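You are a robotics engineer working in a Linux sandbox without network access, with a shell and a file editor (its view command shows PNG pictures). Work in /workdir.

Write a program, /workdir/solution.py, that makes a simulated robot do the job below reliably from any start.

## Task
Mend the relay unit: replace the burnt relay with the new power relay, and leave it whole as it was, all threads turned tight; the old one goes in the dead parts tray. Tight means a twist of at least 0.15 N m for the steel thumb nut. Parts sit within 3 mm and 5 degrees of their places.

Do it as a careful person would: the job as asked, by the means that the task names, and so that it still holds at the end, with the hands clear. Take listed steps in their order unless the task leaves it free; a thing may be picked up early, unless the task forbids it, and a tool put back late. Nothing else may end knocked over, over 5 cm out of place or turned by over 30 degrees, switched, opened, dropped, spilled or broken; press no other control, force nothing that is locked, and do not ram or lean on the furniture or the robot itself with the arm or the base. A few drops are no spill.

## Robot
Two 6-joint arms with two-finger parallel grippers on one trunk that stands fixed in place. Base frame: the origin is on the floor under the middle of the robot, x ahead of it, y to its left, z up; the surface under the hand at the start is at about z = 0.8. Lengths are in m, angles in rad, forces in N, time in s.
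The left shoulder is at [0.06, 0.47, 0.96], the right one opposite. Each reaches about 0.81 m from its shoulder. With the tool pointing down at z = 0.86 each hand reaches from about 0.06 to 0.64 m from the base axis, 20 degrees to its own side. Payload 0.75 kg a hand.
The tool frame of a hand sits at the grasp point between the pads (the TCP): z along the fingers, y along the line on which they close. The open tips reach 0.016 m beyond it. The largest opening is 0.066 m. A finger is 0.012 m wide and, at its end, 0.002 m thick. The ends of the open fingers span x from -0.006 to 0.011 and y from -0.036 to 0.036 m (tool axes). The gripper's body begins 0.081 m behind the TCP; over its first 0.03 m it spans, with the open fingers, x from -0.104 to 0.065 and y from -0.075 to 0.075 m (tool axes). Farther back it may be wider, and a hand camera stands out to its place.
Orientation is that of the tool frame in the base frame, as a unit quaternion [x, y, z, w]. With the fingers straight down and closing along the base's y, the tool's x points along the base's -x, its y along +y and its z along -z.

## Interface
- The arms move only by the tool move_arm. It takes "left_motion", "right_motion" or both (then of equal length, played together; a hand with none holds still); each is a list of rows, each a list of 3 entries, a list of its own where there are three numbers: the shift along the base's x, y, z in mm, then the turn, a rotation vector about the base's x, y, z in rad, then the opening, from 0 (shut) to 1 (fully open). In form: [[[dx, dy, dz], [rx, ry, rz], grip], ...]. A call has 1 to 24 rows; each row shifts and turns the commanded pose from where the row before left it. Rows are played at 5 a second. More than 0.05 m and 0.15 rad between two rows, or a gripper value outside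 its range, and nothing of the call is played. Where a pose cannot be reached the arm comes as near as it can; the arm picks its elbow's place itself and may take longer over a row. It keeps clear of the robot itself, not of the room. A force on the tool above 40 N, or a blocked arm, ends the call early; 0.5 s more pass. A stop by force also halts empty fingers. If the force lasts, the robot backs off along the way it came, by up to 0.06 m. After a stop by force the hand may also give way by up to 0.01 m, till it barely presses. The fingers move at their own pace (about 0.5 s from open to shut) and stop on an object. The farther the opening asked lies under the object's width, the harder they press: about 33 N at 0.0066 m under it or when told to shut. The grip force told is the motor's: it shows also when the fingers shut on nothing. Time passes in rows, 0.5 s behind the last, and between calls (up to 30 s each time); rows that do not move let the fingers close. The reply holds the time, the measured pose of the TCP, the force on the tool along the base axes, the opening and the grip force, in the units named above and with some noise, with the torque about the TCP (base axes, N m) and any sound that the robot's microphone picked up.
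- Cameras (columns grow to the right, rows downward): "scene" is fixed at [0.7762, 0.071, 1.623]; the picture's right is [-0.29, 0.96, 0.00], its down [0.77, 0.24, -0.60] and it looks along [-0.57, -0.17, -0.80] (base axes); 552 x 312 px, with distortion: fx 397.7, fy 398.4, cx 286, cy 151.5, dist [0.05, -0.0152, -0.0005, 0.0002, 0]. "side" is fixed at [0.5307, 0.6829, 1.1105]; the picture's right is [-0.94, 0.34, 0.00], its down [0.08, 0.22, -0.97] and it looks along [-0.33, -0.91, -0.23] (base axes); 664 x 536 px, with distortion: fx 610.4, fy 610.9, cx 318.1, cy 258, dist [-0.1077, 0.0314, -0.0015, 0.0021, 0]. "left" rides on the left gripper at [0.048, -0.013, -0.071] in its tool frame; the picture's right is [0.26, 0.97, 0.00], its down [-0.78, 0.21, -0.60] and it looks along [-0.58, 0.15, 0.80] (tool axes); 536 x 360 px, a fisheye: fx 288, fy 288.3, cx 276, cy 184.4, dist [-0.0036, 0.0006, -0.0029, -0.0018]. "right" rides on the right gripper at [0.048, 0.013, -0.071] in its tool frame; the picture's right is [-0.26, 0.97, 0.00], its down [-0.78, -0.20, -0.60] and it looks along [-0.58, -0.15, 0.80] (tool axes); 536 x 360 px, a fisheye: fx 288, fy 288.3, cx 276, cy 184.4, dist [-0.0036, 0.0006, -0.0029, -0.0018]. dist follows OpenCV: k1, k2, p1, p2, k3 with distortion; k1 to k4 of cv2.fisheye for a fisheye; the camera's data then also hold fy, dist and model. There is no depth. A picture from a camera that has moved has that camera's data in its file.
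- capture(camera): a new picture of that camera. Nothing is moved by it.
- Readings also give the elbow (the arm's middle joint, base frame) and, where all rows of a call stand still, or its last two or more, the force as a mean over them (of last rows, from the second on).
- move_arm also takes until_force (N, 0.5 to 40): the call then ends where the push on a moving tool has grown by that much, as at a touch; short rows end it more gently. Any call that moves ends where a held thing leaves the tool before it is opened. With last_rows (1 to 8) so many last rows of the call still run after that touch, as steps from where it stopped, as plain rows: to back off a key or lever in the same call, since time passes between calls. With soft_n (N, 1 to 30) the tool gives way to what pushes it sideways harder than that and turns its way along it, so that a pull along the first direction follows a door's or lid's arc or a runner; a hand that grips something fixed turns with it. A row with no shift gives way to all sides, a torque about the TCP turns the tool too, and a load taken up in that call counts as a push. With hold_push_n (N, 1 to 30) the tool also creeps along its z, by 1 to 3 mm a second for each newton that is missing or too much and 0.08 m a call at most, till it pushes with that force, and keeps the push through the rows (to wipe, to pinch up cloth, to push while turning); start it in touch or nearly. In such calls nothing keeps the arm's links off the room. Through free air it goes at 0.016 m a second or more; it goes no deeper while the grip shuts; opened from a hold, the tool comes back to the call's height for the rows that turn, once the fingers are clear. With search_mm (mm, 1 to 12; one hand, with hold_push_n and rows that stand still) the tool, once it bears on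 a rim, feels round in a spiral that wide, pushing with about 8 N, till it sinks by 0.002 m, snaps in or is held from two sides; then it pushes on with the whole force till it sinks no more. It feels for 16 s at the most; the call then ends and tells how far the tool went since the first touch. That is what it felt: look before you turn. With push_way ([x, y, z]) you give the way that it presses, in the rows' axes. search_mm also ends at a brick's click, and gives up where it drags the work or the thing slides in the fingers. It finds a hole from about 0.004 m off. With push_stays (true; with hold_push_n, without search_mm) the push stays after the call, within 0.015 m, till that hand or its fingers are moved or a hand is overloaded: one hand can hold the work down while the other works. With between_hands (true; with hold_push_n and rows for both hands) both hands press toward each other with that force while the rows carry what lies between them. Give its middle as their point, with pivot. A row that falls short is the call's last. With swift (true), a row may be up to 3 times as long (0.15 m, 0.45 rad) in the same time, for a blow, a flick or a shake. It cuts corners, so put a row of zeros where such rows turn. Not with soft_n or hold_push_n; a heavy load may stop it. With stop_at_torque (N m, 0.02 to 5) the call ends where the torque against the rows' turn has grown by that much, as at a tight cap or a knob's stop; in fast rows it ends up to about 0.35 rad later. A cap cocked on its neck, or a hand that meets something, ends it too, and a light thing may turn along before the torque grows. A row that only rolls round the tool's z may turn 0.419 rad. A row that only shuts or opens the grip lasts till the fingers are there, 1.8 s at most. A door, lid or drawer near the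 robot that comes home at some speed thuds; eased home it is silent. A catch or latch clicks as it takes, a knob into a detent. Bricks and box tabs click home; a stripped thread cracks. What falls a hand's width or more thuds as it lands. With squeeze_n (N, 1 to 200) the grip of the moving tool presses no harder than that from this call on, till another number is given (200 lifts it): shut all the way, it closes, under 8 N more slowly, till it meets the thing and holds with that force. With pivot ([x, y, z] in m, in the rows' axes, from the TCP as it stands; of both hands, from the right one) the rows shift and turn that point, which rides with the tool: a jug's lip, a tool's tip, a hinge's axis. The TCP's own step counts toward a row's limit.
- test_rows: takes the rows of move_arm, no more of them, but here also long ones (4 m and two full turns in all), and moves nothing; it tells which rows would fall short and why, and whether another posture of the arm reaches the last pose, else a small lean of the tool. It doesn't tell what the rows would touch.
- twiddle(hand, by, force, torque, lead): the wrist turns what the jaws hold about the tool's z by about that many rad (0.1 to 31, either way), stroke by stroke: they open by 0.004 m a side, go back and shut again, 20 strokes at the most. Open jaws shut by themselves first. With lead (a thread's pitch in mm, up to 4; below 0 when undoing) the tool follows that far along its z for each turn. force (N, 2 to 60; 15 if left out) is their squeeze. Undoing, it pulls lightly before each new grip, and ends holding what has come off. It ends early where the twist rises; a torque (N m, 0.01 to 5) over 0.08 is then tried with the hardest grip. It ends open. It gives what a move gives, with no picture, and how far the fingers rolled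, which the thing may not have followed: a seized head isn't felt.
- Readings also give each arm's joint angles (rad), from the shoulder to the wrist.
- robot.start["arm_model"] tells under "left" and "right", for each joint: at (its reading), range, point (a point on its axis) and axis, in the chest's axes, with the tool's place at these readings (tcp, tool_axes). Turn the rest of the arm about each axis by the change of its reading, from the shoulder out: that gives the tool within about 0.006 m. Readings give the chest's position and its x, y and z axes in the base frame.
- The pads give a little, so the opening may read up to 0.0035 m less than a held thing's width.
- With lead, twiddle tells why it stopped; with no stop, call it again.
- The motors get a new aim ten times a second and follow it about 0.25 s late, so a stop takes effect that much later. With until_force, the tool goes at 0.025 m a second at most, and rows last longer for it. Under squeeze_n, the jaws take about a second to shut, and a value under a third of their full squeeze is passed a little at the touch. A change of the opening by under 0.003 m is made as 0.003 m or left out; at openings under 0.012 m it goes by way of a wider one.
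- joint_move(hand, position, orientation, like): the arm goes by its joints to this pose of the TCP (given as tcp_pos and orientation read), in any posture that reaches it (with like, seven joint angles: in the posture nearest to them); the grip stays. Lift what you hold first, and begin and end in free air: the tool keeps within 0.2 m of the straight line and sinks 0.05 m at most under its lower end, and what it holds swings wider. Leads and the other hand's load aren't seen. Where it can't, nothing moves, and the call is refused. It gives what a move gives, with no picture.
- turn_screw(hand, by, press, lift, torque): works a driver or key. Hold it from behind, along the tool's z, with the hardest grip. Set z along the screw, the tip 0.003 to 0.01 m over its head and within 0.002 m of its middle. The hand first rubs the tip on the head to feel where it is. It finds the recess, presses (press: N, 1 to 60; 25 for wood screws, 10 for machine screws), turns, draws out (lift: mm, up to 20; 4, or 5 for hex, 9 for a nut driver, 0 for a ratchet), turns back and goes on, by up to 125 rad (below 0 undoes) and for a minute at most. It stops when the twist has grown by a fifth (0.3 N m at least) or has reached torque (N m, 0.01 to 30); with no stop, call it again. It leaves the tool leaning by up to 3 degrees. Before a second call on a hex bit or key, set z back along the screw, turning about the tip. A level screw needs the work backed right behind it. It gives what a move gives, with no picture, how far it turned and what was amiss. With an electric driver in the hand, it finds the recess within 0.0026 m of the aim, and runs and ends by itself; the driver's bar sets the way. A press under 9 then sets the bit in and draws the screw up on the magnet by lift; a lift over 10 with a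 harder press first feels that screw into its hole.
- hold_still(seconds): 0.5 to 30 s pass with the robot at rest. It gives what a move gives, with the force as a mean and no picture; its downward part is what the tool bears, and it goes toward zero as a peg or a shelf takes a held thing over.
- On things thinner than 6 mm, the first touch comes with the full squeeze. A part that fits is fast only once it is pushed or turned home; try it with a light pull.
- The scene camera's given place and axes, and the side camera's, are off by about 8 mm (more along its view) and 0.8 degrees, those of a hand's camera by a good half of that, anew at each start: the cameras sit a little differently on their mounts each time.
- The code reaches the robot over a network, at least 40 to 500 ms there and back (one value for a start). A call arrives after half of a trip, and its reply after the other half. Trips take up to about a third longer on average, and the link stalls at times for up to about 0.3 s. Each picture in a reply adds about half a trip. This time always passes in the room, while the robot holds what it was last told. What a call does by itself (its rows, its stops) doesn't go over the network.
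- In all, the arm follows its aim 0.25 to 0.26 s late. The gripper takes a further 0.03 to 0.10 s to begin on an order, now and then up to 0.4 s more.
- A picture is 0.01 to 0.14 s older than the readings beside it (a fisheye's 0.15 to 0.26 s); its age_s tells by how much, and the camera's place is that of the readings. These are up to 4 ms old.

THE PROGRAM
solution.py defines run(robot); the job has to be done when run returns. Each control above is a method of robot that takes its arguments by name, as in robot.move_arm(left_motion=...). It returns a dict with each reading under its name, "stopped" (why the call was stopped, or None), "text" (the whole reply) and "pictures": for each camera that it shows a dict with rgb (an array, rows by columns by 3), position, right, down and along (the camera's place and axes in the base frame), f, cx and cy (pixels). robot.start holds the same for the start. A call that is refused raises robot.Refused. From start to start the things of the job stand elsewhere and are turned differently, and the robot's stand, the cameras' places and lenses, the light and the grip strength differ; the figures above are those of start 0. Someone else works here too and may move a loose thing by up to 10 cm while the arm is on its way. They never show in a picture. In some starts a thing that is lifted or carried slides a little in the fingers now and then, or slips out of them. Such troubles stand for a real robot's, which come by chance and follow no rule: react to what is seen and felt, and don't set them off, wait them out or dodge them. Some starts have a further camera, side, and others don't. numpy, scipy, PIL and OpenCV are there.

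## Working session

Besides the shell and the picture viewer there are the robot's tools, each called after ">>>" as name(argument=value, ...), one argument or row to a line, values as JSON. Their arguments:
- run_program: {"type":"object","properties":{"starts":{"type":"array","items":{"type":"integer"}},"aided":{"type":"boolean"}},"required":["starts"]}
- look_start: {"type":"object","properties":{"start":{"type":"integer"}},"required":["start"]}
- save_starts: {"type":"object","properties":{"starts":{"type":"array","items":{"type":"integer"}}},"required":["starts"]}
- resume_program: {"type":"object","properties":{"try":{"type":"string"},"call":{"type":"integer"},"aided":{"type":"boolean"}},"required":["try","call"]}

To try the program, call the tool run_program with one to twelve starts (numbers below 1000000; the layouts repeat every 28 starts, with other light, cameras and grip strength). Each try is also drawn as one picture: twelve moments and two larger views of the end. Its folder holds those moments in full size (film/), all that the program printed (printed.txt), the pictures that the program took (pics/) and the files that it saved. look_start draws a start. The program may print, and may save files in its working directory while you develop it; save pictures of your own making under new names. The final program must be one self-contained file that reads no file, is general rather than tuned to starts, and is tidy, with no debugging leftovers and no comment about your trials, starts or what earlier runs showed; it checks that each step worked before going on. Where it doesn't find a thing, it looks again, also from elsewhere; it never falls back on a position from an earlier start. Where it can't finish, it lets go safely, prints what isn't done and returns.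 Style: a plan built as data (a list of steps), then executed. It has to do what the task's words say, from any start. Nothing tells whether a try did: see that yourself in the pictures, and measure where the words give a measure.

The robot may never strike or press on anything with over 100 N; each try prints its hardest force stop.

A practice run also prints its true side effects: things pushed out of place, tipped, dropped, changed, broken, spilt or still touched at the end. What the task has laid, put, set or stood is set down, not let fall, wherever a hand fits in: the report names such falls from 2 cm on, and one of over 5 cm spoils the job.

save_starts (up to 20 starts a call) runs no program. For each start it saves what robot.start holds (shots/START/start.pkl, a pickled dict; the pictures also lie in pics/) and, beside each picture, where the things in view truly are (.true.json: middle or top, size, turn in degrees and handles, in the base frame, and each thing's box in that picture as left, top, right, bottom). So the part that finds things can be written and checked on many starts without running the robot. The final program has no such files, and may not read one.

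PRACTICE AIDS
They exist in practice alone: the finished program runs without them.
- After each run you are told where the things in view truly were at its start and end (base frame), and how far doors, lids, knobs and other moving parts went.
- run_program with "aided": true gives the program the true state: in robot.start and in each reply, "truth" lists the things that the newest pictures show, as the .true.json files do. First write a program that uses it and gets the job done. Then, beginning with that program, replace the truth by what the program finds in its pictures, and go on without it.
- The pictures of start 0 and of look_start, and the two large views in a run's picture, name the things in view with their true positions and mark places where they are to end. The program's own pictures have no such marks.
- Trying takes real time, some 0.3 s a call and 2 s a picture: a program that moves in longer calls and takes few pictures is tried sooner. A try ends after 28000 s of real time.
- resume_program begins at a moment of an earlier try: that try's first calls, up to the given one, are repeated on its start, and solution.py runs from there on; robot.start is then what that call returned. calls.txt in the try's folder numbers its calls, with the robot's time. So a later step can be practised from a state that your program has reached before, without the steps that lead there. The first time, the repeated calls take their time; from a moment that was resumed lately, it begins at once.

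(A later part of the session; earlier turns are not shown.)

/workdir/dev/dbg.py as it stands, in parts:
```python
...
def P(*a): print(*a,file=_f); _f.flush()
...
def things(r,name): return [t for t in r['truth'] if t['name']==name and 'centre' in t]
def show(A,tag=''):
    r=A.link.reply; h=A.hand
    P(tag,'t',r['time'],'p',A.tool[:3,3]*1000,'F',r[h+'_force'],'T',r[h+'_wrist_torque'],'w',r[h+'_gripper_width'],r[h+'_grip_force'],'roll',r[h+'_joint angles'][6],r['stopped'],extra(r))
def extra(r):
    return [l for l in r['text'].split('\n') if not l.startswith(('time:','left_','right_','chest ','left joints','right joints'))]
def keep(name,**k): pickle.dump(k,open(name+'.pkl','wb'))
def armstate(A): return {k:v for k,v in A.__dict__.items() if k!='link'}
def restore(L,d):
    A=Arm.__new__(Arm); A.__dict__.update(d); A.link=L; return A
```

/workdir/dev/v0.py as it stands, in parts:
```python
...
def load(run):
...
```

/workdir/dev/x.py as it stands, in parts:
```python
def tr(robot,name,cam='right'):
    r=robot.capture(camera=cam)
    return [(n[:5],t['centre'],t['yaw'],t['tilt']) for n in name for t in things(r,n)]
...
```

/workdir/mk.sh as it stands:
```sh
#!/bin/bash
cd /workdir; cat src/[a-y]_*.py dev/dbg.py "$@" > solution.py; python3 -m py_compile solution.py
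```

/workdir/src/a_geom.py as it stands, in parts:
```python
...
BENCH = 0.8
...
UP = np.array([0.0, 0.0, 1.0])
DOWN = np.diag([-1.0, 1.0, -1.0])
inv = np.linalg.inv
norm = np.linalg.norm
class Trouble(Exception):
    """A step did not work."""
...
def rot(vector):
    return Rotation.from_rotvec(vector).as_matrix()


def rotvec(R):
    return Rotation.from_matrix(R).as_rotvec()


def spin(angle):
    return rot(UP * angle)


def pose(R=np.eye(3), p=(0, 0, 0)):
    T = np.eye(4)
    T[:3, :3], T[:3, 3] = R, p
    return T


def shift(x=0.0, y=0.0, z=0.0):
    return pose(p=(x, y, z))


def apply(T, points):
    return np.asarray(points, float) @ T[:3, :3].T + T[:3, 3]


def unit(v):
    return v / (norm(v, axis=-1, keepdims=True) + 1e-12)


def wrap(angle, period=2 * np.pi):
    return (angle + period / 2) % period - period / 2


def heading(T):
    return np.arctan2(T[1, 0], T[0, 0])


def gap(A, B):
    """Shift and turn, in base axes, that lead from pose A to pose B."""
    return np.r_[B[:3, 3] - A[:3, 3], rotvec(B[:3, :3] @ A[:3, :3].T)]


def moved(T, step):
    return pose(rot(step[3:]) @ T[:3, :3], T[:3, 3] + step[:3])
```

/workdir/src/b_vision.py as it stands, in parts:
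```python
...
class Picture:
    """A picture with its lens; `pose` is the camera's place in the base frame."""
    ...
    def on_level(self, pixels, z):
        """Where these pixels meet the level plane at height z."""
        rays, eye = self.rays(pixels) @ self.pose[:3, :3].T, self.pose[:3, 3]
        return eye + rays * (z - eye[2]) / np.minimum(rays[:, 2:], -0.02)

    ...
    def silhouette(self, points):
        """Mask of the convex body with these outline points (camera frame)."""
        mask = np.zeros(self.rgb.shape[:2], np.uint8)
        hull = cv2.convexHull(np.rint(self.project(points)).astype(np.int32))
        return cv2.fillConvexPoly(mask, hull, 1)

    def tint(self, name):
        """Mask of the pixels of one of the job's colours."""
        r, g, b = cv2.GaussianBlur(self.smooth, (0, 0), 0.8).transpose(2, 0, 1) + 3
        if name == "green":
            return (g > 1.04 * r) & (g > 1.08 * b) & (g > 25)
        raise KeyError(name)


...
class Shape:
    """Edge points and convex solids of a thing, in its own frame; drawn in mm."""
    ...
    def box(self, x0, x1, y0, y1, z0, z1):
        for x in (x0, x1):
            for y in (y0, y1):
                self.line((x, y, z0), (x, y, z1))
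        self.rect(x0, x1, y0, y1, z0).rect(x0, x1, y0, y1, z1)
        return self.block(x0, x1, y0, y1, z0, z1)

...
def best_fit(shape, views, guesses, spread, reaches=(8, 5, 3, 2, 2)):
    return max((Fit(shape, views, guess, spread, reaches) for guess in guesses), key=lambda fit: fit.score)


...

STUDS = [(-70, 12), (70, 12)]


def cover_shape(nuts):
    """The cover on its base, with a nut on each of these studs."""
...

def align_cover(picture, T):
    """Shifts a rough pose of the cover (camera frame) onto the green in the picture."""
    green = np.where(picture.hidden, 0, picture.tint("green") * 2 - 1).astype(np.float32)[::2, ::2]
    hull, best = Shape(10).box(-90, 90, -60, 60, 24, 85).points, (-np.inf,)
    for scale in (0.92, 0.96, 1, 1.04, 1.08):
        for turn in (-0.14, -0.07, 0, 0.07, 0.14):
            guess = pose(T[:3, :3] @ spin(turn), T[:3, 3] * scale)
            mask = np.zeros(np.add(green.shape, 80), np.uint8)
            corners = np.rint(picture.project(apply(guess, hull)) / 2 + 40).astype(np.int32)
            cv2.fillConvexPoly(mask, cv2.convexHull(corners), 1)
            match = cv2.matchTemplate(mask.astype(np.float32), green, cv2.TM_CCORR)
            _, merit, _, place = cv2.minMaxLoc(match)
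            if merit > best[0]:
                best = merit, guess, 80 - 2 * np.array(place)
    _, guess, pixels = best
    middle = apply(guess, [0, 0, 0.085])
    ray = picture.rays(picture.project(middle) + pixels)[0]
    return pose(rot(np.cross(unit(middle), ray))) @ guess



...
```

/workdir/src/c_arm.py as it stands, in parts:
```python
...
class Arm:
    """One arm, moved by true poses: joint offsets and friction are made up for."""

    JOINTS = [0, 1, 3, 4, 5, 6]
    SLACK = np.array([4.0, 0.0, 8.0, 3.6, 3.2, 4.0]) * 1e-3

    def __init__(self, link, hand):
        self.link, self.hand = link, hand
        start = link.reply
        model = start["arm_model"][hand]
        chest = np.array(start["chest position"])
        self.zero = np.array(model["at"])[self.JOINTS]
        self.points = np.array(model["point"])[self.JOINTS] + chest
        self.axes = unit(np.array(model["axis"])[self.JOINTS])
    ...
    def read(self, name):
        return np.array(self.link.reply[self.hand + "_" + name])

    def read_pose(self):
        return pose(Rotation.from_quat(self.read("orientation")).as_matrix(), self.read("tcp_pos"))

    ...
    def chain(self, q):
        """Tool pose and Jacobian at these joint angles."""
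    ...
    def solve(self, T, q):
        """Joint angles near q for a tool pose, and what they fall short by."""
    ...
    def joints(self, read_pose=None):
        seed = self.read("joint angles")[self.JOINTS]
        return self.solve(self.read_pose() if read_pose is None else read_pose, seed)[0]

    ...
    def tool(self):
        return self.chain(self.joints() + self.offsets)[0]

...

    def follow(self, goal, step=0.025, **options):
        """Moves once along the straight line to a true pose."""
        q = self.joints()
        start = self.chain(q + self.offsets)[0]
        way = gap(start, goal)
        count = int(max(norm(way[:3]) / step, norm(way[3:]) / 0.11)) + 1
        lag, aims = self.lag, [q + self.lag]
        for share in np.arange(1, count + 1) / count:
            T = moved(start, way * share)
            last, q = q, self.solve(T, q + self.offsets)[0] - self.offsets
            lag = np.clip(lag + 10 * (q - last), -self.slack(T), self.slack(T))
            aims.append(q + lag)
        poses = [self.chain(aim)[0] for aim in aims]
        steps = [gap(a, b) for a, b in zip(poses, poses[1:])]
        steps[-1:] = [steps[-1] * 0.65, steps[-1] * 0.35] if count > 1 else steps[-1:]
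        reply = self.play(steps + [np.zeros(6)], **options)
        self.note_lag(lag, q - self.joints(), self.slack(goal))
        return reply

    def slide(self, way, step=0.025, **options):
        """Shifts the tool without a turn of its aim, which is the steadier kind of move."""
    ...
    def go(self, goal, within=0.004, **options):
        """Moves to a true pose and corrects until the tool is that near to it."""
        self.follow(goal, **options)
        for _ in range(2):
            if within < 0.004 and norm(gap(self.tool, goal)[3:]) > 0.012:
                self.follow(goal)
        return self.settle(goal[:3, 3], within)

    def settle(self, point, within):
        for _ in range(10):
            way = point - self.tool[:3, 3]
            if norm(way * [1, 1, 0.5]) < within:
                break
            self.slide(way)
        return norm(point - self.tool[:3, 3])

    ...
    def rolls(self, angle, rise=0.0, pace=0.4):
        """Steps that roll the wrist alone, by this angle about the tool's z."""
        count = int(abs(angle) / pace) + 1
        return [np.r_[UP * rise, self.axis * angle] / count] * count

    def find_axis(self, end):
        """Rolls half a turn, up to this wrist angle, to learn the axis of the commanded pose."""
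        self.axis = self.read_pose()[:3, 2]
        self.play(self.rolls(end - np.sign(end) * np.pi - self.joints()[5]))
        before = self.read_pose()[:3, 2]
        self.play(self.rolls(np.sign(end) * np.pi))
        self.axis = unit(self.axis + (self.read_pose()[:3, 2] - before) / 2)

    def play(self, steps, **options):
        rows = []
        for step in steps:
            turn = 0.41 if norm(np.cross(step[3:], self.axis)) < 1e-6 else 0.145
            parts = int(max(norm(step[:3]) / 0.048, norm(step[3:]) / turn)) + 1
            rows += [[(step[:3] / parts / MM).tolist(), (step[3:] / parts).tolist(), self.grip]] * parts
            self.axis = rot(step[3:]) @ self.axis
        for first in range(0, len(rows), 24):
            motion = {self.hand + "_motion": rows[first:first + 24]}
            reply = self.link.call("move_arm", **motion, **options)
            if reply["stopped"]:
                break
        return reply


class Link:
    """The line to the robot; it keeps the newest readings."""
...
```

```bash
cd /workdir/runs/026_start15 && cut -c1-200 log.txt
```

```text
[-100.0, -100.0, -100.0]
-0.3 0.03 0.08 [1.37 0.08 0.16] -17.3 -0.08 -0.07 [-2.1 -2.3 -0.7] 0.0218 [] [-100.0, -83.0, -100.0]
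-0.3 0.03 0.12 [0.56 0.   1.33] -17.5 -0.1 -0.06 [-2.3 -4.1  1.6] 0.0224 [] [-100.0, -63.0, -100.0]
-0.3 0.03 0.16 [-0.93 -0.89  0.21] -17.3 -0.05 -0.13 [ 0.3 -0.7 -1. ] 0.0221 [] [-100.0, -47.0, -100.0]
-0.3 0.03 0.2 [1.2  0.21 2.68] -17.2 -0.01 -0.07 [-4.4 -4.5 -0.1] 0.0221 [] [-100.0, -27.0, -100.0]
-0.3 0.03 0.2 [-0.71 -0.72 -0.95] -17.4 -0.06 -0.08 [ 1.4  1.7 -0.9] 0.0224 [] [-100.0, -10.0, -100.0]
0.5 0.05 0.1 [ 0.76 -0.12  0.26] 29.2 0.1 0.09 [-3.5 -3.8  0.6] 0.0224 [] [-100.0, -38.0, -100.0]
0.5 0.05 0.13 [ 2.54 -1.32  0.13] 29.0 0.06 0.11 [-4.5 -6.9  0.3] 0.0224 [] [-100.0, -64.0, -100.0]
0.5 0.05 0.16 [-0.18  0.27 -0.25] 29.3 0.01 0.14 [ 5.7  5.1 -0.2] 0.0224 [] [-100.0, -92.0, -100.0]
0.5 0.05 0.18 [-2.6   1.96 -0.05] 29.1 0.11 0.25 [7.1 6.6 0.3] 0.0218 [] [-100.0, -113.0, -100.0]
0.5 0.05 0.2 [-1.28  0.3  -0.2 ] 14.6 0.05 -0.22 [-2.8 -1.4 -0.1] 0.0218 ['stopped in row 7 (ri'] [-100.0, -122.0, -100.0]
0.5 0.05 0.22 [-2.48  1.57  0.55] 29.4 0.09 0.18 [2.9 2.9 0.4] 0.0218 [] [-100.0, -124.0, -100.0]
0.5 0.05 0.22 [-3.17  1.15  0.58] 18.9 -0.03 -0.27 [ 1.1  1.2 -0.1] 0.0218 ['stopped in row 8 (ri'] [-100.0, -124.0, -100.0]
-0.3 0.03 0.3 [1.92 0.13 0.75] -17.0 0.06 -0.24 [-0.9 -0.4  1.6] 0.0221 [] [-100.0, -115.0, -100.0]
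-0.3 0.03 0.3 [ 0.12 -0.81 -0.03] -17.2 -0.05 -0.12 [0.5 1.6 0.2] 0.0224 [] [-100.0, -98.0, -100.0]
[1, 0, 0] [ 323.24 -112.12  904.38] [13.4 17.7 -0.4] [-0.23  0.1  -0.06] 0.0125 [] [('relay', [0.322, -0.113, 0.849], -100.0, 0)]
[1, 0, 0] [ 322.3  -114.57  904.55] [16.8 24.3 -0.4] [-0.1   0.2  -0.14] 0.0125 [] [('relay', [0.321, -0.115, 0.849], -100.0, 0)]
[1, 0, 0] [ 318.41 -121.1   904.71] [14.8 24.1 -0.3] [ 0.02  0.2  -0.16] 0.0125 [] [('relay', [0.317, -0.121, 0.849], -100.0, 0)]
[1, 0, 0] [ 314.7  -127.42  904.82] [14.2 24.4  0.2] [-0.14  0.12 -0.08] 0.0125 [] [('relay', [0.313, -0.127, 0.849], -100.0, 0)]
[1, 0, 0] [ 310.3  -135.34  904.84] [12.8 24.4  0.2] [-0.15  0.17 -0.04] 0.0125 [] [('relay', [0.309, -0.135, 0.849], -99.0, 0)]
[1, 0, 0] [ 307.82 -140.56  904.69] [12.3 24.4 -0.1] [-0.09  0.1  -0.05] 0.0125 [] [('relay', [0.306, -0.14, 0.849], -99.0, 0)]
[1, 0, 0] [ 305.14 -147.48  904.84] [11.1 24.2 -0.4] [ 0.11  0.18 -0.07] 0.0125 [] [('relay', [0.303, -0.146, 0.849], -99.0, 0)]
[0, -1, 0] [ 304.21 -151.59  904.97] [14.8 21.5  0.7] [ 0.02  0.24 -0.01] 0.0125 [] [('relay', [0.303, -0.151, 0.849], -100.0, 0)]
[0, -1, 0] [ 303.49 -155.51  904.92] [17.  20.8  0.5] [ 0.03  0.22 -0.04] 0.0125 [] [('relay', [0.302, -0.155, 0.849], -101.0, 0)]
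[0, -1, 0] [ 300.44 -160.03  904.92] [18.5 17.4  0.6] [-0.05  0.17  0.02] 0.0125 [] [('relay', [0.299, -0.158, 0.849], -101.0, 0)]
[0, -1, 0] [ 297.47 -160.95  905.87] [20.6 16.6  0.3] [-0.08 -0.01  0.08] 0.0125 [] [('relay', [0.297, -0.159, 0.85], -102.0, 1)]
[0, -1, 0] [ 292.88 -162.77  906.59] [19.7 13.2 -5.6] [ 0.   -0.11 -0.02] 0.0125 [] [('relay', [0.293, -0.161, 0.85], -102.0, 2)]
[0, -1, 0] [ 288.9  -163.79  907.32] [20.7 11.1 -3.9] [ 0.14 -0.21  0.15] 0.0125 [] [('relay', [0.29, -0.162, 0.851], -102.0, 3)]
[0, -1, 0] [ 284.83 -163.83  908.29] [22.7 10.8 -2.4] [-0.21 -0.26  0.14] 0.0125 [] [('relay', [0.287, -0.163, 0.852], -102.0, 4)]
[-0.7, 0.7, 0] [ 284.1  -163.71  908.35] [ 9.7 -6.6 -2.3] [ 0.42 -0.41 -0.02] 0.0125 [] [('relay', [0.286, -0.163, 0.852], -102.0, 4)]
[-0.7, 0.7, 0] [ 287.6  -163.96  906.57] [  6.1 -11.4  -1.5] [ 0.19 -0.05 -0.04] 0.0125 [] [('relay', [0.288, -0.163, 0.85], -102.0, 2)]
[-0.7, 0.7, 0] [ 290.61 -164.2   904.9 ] [ -0.2 -18.    1.1] [ 0.17 -0.18 -0.02] 0.0125 [] [('relay', [0.289, -0.163, 0.849], -102.0, 0)]
[-0.7, 0.7, 0] [ 290.98 -163.66  904.73] [ -6.8 -24.    5.2] [ 0.07 -0.27 -0.09] 0.0125 [] [('relay', [0.289, -0.163, 0.849], -102.0, 0)]
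[-0.7, 0.7, 0] [ 291.37 -162.82  904.76] [-14.2 -31.6  10.1] [ 0.   -0.29 -0.13] 0.0125 [] [('relay', [0.289, -0.163, 0.849], -102.0, 0)]
[-0.7, 0.7, 0] [ 292.69 -157.98  902.4 ] [-17.6 -33.3   8.8] [-0.03 -0.32 -0.14] 0.0128 [] [('relay', [0.289, -0.163, 0.849], -102.0, 0)]
[-0.7, 0.7, 0] [ 292.71 -153.93  901.5 ] [0.4 2.7 3.9] [-0.13 -0.18 -0.07] 0.0128 ['stops so far: 1, the hardest at 40 N', 'stopped in row 2 (right hand): the force on the tool passed its limit at 40 
```

```bash
cd /workdir && cat > dev/e17.py <<'E'
def run(robot):
    d=pickle.load(open('/workdir/runs/013_start15/s1.pkl','rb')); L=Link(robot); A=restore(L,d['A']); U=d['U']; Z=np.zeros(6); A.axis=A.read_pose()[:3,2]
    n=apply(U,[0.07,0.012,0.095]); out=unit((n-A.shoulder)*[1,1,0]); lean=rot(np.cross(out,UP)*np.radians(9))
    def st(): return [x[1:] for x in tr(robot,['steel thumb nut','relay unit']) if x[1][1]<-0.1]
    def aim(h): A.settle(n+UP*h-A.tool[:3,2]*0.0105,0.001)
    A.grip=0.55; A.slide(UP*0.03); A.go(pose(lean@DOWN,n+UP*0.04)); A.find_axis(2.7)
    T=A.tool; A.go(pose(rot(np.cross(T[:3,2],lean@-UP))@T[:3,:3],n+UP*0.035),0.002); P(A.tool[:3,2]); h=0
    for i in range(9):
        aim(h); A.grip=0.; A.play([Z]*3+A.rolls(-5.5,0.00086)); h=min(h+0.00086,0.0065)
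        P(i,(apply(A.tool,[0,0,0.0105])-n)*1000,A.read('force'),A.width,extra(L.reply),st())
        A.grip=0.55; A.play([Z]*3+A.rolls(5.5))
    keep('t1',A=armstate(A),U=U)
    A.play(A.rolls(-5.5)); h=0.006
    for i in range(10):
        aim(h); A.grip=0.; A.play([Z]*3); A.play(A.rolls(5.5,-0.00086),stop_at_torque=0.13); h=max(h-0.00086,0); stop=L.reply['stopped']
        P(i,(apply(A.tool,[0,0,0.0105])-n)*1000,A.read('force'),A.width,A.read('joint angles')[6],[x[:20] for x in extra(L.reply)],st())
        if A.width<0.015: break
        A.grip=0.55; A.play([Z]*3+A.rolls(-2.7-A.joints()[5]))
E
./mk.sh dev/x.py dev/e17.py
```

```text
(no output)
```

>>> resume_program(
  try="013_start15",
  call=29,
  aided=true,
)

```text
start 15: the program ran to its end; ended at 275 s after 122 calls; force stops 0; side effects: none; picture: runs/027_start15/film.png
truly, at the start (base frame, m): relay unit middle [0.322, -0.112, 0.849], turned -100.0 degrees; unit cover middle [0.322, -0.112, 0.864], turned -100.0 degrees; power relay middle [0.36, -0.317, 0.833], turned -83.0 degrees; steel thumb nut middle [0.346, -0.046, 0.892], turned -100.0 degrees; steel thumb nut middle [0.321, -0.183, 0.892], turned -100.0 degrees; dead parts tray top [0.37, 0.101, 0.804], turned -103.0 degrees; dead parts tray middle [0.37, 0.101, 0.812], turned -103.0 degrees; relay holder middle [0.358, -0.318, 0.814], turned -83.0 degrees; jumper board middle [0.567, -0.033, 0.811], turned -73.0 degrees; edge connector adapter middle [0.55, -0.099, 0.804], turned -95.0 degrees; chip tester power switch middle [0.567, 0.294, 0.845], slid to 0.0 (shut 0.0, open 0.012); tin signal modulator middle [0.578, -0.243, 0.813], turned -98.0 degrees; 20-pin memory chip marked 006 middle [0.554, -0.15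, 0.805], turned -102.0 degrees; printer port bracket middle [0.627, -0.022, 0.813], turned -82.0 degrees; clear relay middle [0.598, -0.108, 0.812], turned -83.0 degrees; 20-pin memory chip marked 005 middle [0.564, -0.151, 0.805], turned -112.0 degrees
truly, at the end (base frame, m): relay unit middle [0.321, -0.113, 0.849], turned -100.0 degrees; unit cover middle [0.321, -0.113, 0.864], turned -100.0 degrees; power relay middle [0.36, -0.317, 0.833], turned -83.0 degrees; steel thumb nut middle [0.346, -0.046, 0.892], turned -100.0 degrees; steel thumb nut middle [0.321, -0.184, 0.892], turned -69.0 degrees; dead parts tray top [0.37, 0.101, 0.804], turned -103.0 degrees; relay holder middle [0.358, -0.318, 0.814], turned -83.0 degrees; 20-pin memory chip marked 006 middle [0.554, -0.15, 0.805], turned -102.0 degrees; 20-pin memory chip marked 005 middle [0.564, -0.151, 0.805], turned -112.0 degrees; edge connector adapter middle [0.55, -0.099, 0.804], turned -95.0 degrees; 16-pin memory chip middle [0.578, -0.154, 0.805], turned -98.0 degrees; tin signal modulator middle [0.578, -0.243, 0.813], turned -98.0 degrees; red wire middle [0.581, -0.267, 0.803]; orange wire middle [0.589, -0.266, 0.805]; slot cover middle [0.597, -0.178, 0.805], turned -59.0 degrees; clear relay middle [0.598, -0.108, 0.812], turned -83.0 degrees
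truly, parts that move: chip tester power switch slides from 0 (shut) to 12 (open) mm: 0 at the start, 0 to 0 on the way, 0 at the end
```

```bash
cd /workdir/runs/027_start15 && cut -c1-220 log.txt
```

```text
[ 0.11  0.11 -0.99]
0 [ 0.64 -0.31 -0.2 ] [ 3.3  2.3 -0.1] 0.0224 [] [([0.321, -0.183, 0.893], -140.0, 0), ([0.322, -0.112, 0.849], -100.0, 0)]
1 [ 0.39 -0.53  4.41] [ 2.5  2.6 -0.9] 0.0221 [] [([0.321, -0.184, 0.894], -170.0, 0), ([0.322, -0.113, 0.849], -100.0, 0)]
2 [ 0.79 -0.44  3.8 ] [ 5.6  5.4 -2.8] 0.0221 [] [([0.321, -0.184, 0.895], 161.0, 0), ([0.322, -0.113, 0.849], -100.0, 0)]
3 [ 0.47 -0.44  3.99] [ 5.   5.4 -1.8] 0.0221 [] [([0.321, -0.184, 0.896], 131.0, 0), ([0.322, -0.113, 0.849], -100.0, 0)]
4 [ 0.36 -0.34  3.89] [ 4.4  5.3 -1.2] 0.0221 [] [([0.321, -0.184, 0.897], 101.0, 0), ([0.321, -0.113, 0.849], -100.0, 0)]
5 [ 0.64 -0.61  6.09] [ 3.7  5.1 -3.4] 0.0221 [] [([0.321, -0.184, 0.898], 71.0, 0), ([0.321, -0.113, 0.849], -100.0, 0)]
6 [-1.14 -1.62  7.24] [2.6 2.9 0.3] 0.0221 [] [([0.32, -0.185, 0.899], 37.0, 17), ([0.321, -0.113, 0.849], -100.0, 0)]
7 [ 0.42 -0.35  6.52] [-4.7 -4.5 -0.2] 0.0218 [] [([0.32, -0.184, 0.9], 8.0, 7), ([0.321, -0.113, 0.849], -100.0, 0)]
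8 [-0.43 -1.17  7.29] [-0.8  1.7 -1. ] 0.0224 [] [([0.32, -0.184, 0.899], -31.0, 13), ([0.321, -0.113, 0.849], -100.0, 0)]
0 [ 0.28 -0.16  4.98] [3.5 2.4 0.3] 0.0224 2.67 [] [([0.321, -0.184, 0.898], 22.0, 0), ([0.321, -0.113, 0.849], -100.0, 0)]
1 [0.78 0.27 4.81] [2.9 1.8 1.3] 0.0221 2.789 [] [([0.321, -0.184, 0.897], 75.0, 0), ([0.321, -0.113, 0.849], -100.0, 0)]
2 [ 0.07 -0.86  3.88] [ 1.7 -1.1  1.5] 0.0221 2.805 [] [([0.321, -0.184, 0.896], 107.0, 0), ([0.321, -0.113, 0.849], -100.0, 0)]
3 [ 0.18 -0.87  2.78] [-1.9 -4.2  0.8] 0.0221 2.808 [] [([0.321, -0.184, 0.895], 138.0, 0), ([0.321, -0.113, 0.849], -100.0, 0)]
4 [ 0.33 -0.13  2.34] [0.1 1.3 0.4] 0.0221 2.793 [] [([0.321, -0.184, 0.894], 167.0, 0), ([0.321, -0.113, 0.849], -100.0, 0)]
5 [ 0.54 -0.17  0.82] [ 0.5 -2.1  1.5] 0.0221 2.822 [] [([0.321, -0.184, 0.893], -164.0, 0), ([0.321, -0.113, 0.849], -100.0, 0)]
6 [ 0.26 -0.56 -0.57] [-1.1 -0.4 -0.4] 0.023 1.632 ['stopped in row 12 (r'] [([0.321, -0.184, 0.892], -66.0, 0), ([0.321, -0.113, 0.849], -100.0, 0)]
7 [ 1.97 -0.72  0.06] [1.9 2.7 0.3] 0.0227 -2.47 ['stopped in row 3 (ri'] [([0.321, -0.184, 0.892], -77.0, 0), ([0.321, -0.113, 0.849], -100.0, 0)]
8 [ 0.39 -0.5  -0.76] [-1.5 -1.4 -0.2] 0.0224 -2.648 ['stopped in row 2 (ri'] [([0.321, -0.184, 0.892], -64.0, 0), ([0.321, -0.113, 0.849], -100.0, 0)]
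9 [ 1.48 -0.55  1.27] [0.4 2.  0.5] 0.0221 -2.548 ['stopped in row 3 (ri'] [([0.321, -0.184, 0.892], -69.0, 0), ([0.321, -0.113, 0.849], -100.0, 0)]
```

```bash
cd /workdir && python3 - <<'E'
s=open('/workdir/src/c_arm.py').read()
s=s.replace('''        count = int(max(norm(way[:3]) / step, norm(way[3:]) / 0.11)) + 1
        lag, aims = self.lag, [q + self.lag]
        for share in np.arange(1, count + 1) / count:
            T = moved(start, way * share)
''','''        roll = self.roll_at(goal) - q[5]
        detour = roll - wrap(roll - self.roll_on_way(start, way, q)) - self.roll_on_way(start, way, q)
        count = int(max(norm(way[:3]) / step, (norm(way[3:]) + abs(detour)) / 0.11)) + 1
        lag, aims = self.lag, [q + self.lag]
        for share in np.arange(1, count + 1) / count:
            T = moved(start, way * share) @ pose(spin(detour * share))
''') if False else s
s=s.replace('''    def follow(self, goal, step=0.025, **options):
        """Moves once along the straight line to a true pose."""
        q = self.joints()
        start = self.chain(q + self.offsets)[0]
        way = gap(start, goal)
        count = int(max(norm(way[:3]) / step, norm(way[3:]) / 0.11)) + 1
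        lag, aims = self.lag, [q + self.lag]
        for share in np.arange(1, count + 1) / count:
            T = moved(start, way * share)
            last, q = q, self.solve(T, q + self.offsets)[0] - self.offsets
''','''    def bearing(self, point):
        """Direction from the shoulder to a point, seen from above."""
        return np.arctan2(point[1] - self.shoulder[1], point[0] - self.shoulder[0])

    def stretch(self, T):
        return norm(apply(T, [0, 0, -self.HAND]) - self.shoulder)

    def leaned(self, T, pivot=None, axis=None):
        """This pose, leaned about the pivot just enough to bring it within reach."""
        pivot = shift(*(T[:3, 3] if pivot is None else pivot))
        inward = spin(self.bearing(T[:3, 3]))[:, 1] * -1
        axis = inward if axis is None else axis * np.sign(axis @ inward)
        for angle in np.arange(0, 0.8, 0.005):
            leaned = pivot @ pose(rot(axis * angle)) @ inv(pivot) @ T
            if self.stretch(leaned) < self.REACH:
                return leaned
        raise Trouble(f"the {self.hand} hand does not reach there")

    def roll_at(self, T):
        """The wrist's roll at this pose."""
        seed = np.array([self.zero[0], 0, 1.2, 0, 1.3, 0])
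        turned = self.bearing(T[:3, 3]) - self.bearing(self.home[:3, 3])
        seed[0] += turned * self.axes[0, 2]
        seed[5] = rotvec(self.chain(seed)[0][:3, :3].T @ T[:3, :3])[2]
        return wrap(self.solve(T, seed)[0][5] - self.offsets[5])

    def route(self, goal, step, detour=0.0):
        """Poses and joint readings along the straight line, unwinding the wrist if need be."""
        q, start = self.joints(), self.tool
        way = gap(start, goal @ pose(spin(-detour)))
        count = int(max(norm(way[:3]) / step, (norm(way[3:]) + abs(detour)) / 0.11)) + 1
        route = []
        for share in np.arange(1, count + 1) / count:
            T = moved(start, way * share) @ pose(spin(detour * share))
            q = self.solve(T, q + self.offsets)[0] - self.offsets
            route.append((T, q))
        if abs(q[5]) > np.pi and not detour:
            return self.route(goal, step, wrap(q[5]) - self.joints()[5])
        return route

    def follow(self, goal, step=0.025, **options):
        """Moves once along the straight line to a true pose."""
        route, q = self.route(goal, step), self.joints()
        lag, aims, count = self.lag, [q + self.lag], len(route)
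        for T, joints in route:
            last, q = q, joints
''')
s=s.replace('''    JOINTS = [0, 1, 3, 4, 5, 6]
''','''    JOINTS = [0, 1, 3, 4, 5, 6]
    HAND, REACH = 0.2, 0.598
''')
s=s.replace('''            if reply["stopped"]:
                break
        return reply
''','''            if reply["stopped"]:
                self.axis = self.read_pose()[:3, 2]
                break
        return reply
''')
open('/workdir/src/c_arm.py','w').write(s)
s=open('/workdir/src/b_vision.py').read()
s=s.replace('''def align_cover''','''def blobs(mask, least):
    """The pixels of each patch of a mask, largest first."""
    count, labels, stats, _ = cv2.connectedComponentsWithStats(mask.astype(np.uint8))
    order = [i for i in np.argsort(-stats[:, 4]) if i and stats[i, 4] >= least]
    return [np.argwhere(labels == i)[:, ::-1].astype(float) for i in order]


def spot_cover(picture, shape, lift=0.0):
    """The cover's pose from the green in a picture, wherever it is; None if it does not show."""
    green = picture.tint("green") & ~picture.hidden
    green = cv2.morphologyEx(green.astype(np.uint8), cv2.MORPH_OPEN, np.ones((3, 3)))
    hull, guesses = Shape(10).box(-90, 90, -60, 60, 24, 85).points, []
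    merit = np.where(picture.hidden, 0, green * 2.0 - 1)
    for blob in blobs(green, 150)[:2]:
        x, y, _ = np.median(picture.on_level(blob, BENCH + lift + 0.07), 0)
        for turn in np.radians(np.arange(0, 180, 10)):
            def overlap(place):
                T = inv(picture.pose) @ pose(spin(turn), place)
                return (merit * picture.silhouette(apply(T, hull))).sum()
            place = np.array([x, y, BENCH + lift])
            for stride in (0.024, 0.012, 0.006, 0.003):
                place = max((place + stride * np.array(way) for way in COMPASS), key=overlap)
            guesses.append((overlap(place), turn, place))
    guesses = [pose(spin(turn + flip), place) for flip in (0, np.pi)
               for _, turn, place in sorted(guesses, key=lambda guess: -guess[0])[:3]]
    spread = [0.01, 0.01, 0.003, 0.01, 0.01, 0.1]
    return best_fit(shape, [(picture, picture.pose)], guesses, spread, (5, 3, 2, 2)) if guesses else None


def align_cover''')
s=s.replace('''STUDS = [(-70, 12), (70, 12)]''','''STUDS = [(-70, 12), (70, 12)]
COMPASS = [(0, 0, 0), (1, 0, 0), (-1, 0, 0), (0, 1, 0), (0, -1, 0)]''')
open('/workdir/src/b_vision.py','w').write(s)
E
cat > dev/an18.py <<'E'
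exec(open('/workdir/dev/lib.py').read())
sys.path.insert(0,'/workdir/dev'); import truth,time
sh=cover_shape(STUDS)
for st in list(range(40))+[1040,1041,2042,3043,54044,65045,76046,987047]:
    d=pickle.load(open(f'/workdir/shots/{st}/start.pkl','rb')); s=Picture(d['pictures']['scene']); u=truth.things(st)['relay unit'][0]; t=time.time()
    f=spot_cover(s,sh); print(st,'%.2f %d'%(f.score,f.count),((f.pose[:2,3]-u['centre'][:2])*1000).round(),'%.0f'%np.degrees(wrap(heading(f.pose)-np.radians(u['yaw']))),'%.1f'%(time.time()-t),end=' | ')
class L: reply=d
A=Arm(L,'right'); print(A.axes,A.zero,[A.roll_at(pose(spin(a)@DOWN,[0.36,-0.47,0.9])) for a in(0,1,2,3,-3,-1)])
E
python3 dev/an18.py
```

```text
0 0.97 536 [ 6. -2.] -1 0.2 | 1 0.91 496 [-14.  -1.] 1 0.2 | 2 0.95 519 [-10.   4.] 0 0.2 | 3 0.93 511 [14.  5.] -1 0.2 | 4 0.94 512 [-11. -19.] 1 0.2 | 5 0.92 502 [-10.   3.] 0 0.2 | 6 0.97 530 [ 5. 14.] -1 0.2 | 7 0.96 524 [-6.  4.] 0 0.2 | 8 0.97 534 [-1. -8.] -0 0.2 | 9 0.88 488 [-8. -6.] -0 0.2 | 10 0.95 521 [-2. 21.] 0 0.2 | 11 0.91 501 [ 5. -5.] 1 0.2 | 12 0.94 514 [  4. -12.] 1 0.2 | 13 0.93 515 [18. -4.] 0 0.2 | 14 0.95 522 [-15. -11.] 1 0.2 | 15 0.95 522 [ 3. -3.] -0 0.2 | 16 0.94 519 [-9.  0.] -1 0.2 | 17 0.51 110 [365.   7.] 88 0.2 | 18 0.49 268 [-8. -1.] 179 0.2 | 19 0.93 512 [14.  1.] -0 0.2 | Traceback (most recent call last):
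  File "/workdir/dev/an18.py", line 6, in <module>
    f=spot_cover(s,sh); print(st,'%.2f %d'%(f.score,f.count),((f.pose[:2,3]-u['centre'][:2])*1000).round(),'%.0f'%np.degrees(wrap(heading(f.pose)-np.radians(u['yaw']))),'%.1f'%(time.time()-t),end=' | ')
                                            ^^^^^^^
AttributeError: 'NoneType' object has no attribute 'score'
```

```bash
cd /workdir; ls; wc -l src/* dev/*.py | tail -60; cat mk.sh
```

```text
__pycache__
dev
grid.py
lay.py
lay2.py
mk.sh
mont.py
mont2.py
pics
runs
shots
solution.py
src
start0
v
   68 src/a_geom.py
  375 src/b_vision.py
  220 src/c_arm.py
   25 src/d_cal.py
   18 dev/an1.py
    6 dev/an10.py
    5 dev/an11.py
   23 dev/an12.py
    8 dev/an13.py
   12 dev/an14.py
    7 dev/an15.py
   24 dev/an16.py
   19 dev/an17.py
    8 dev/an18.py
   12 dev/an2.py
   14 dev/an3.py
   31 dev/an4.py
   14 dev/an5.py
   31 dev/an6.py
   63 dev/an7.py
   12 dev/an8.py
   19 dev/an9.py
   34 dev/base0.py
   31 dev/bundle.py
   22 dev/dbg.py
   15 dev/e1.py
   42 dev/e10.py
   38 dev/e11.py
   41 dev/e12.py
    9 dev/e13.py
    9 dev/e14.py
    7 dev/e15.py
   13 dev/e16.py
   18 dev/e17.py
   24 dev/e2.py
   32 dev/e3.py
   33 dev/e4.py
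   20 dev/e5.py
   49 dev/e6.py
   22 dev/e7.py
   23 dev/e8.py
   24 dev/e9.py
   29 dev/kin.py
   51 dev/lib.py
    6 dev/pk.py
   18 dev/plot.py
   18 dev/truth.py
  132 dev/v0.py
   21 dev/x.py
 1795 total
#!/bin/bash
cd /workdir; cat src/[a-y]_*.py dev/dbg.py "$@" > solution.py; python3 -m py_compile solution.py
```

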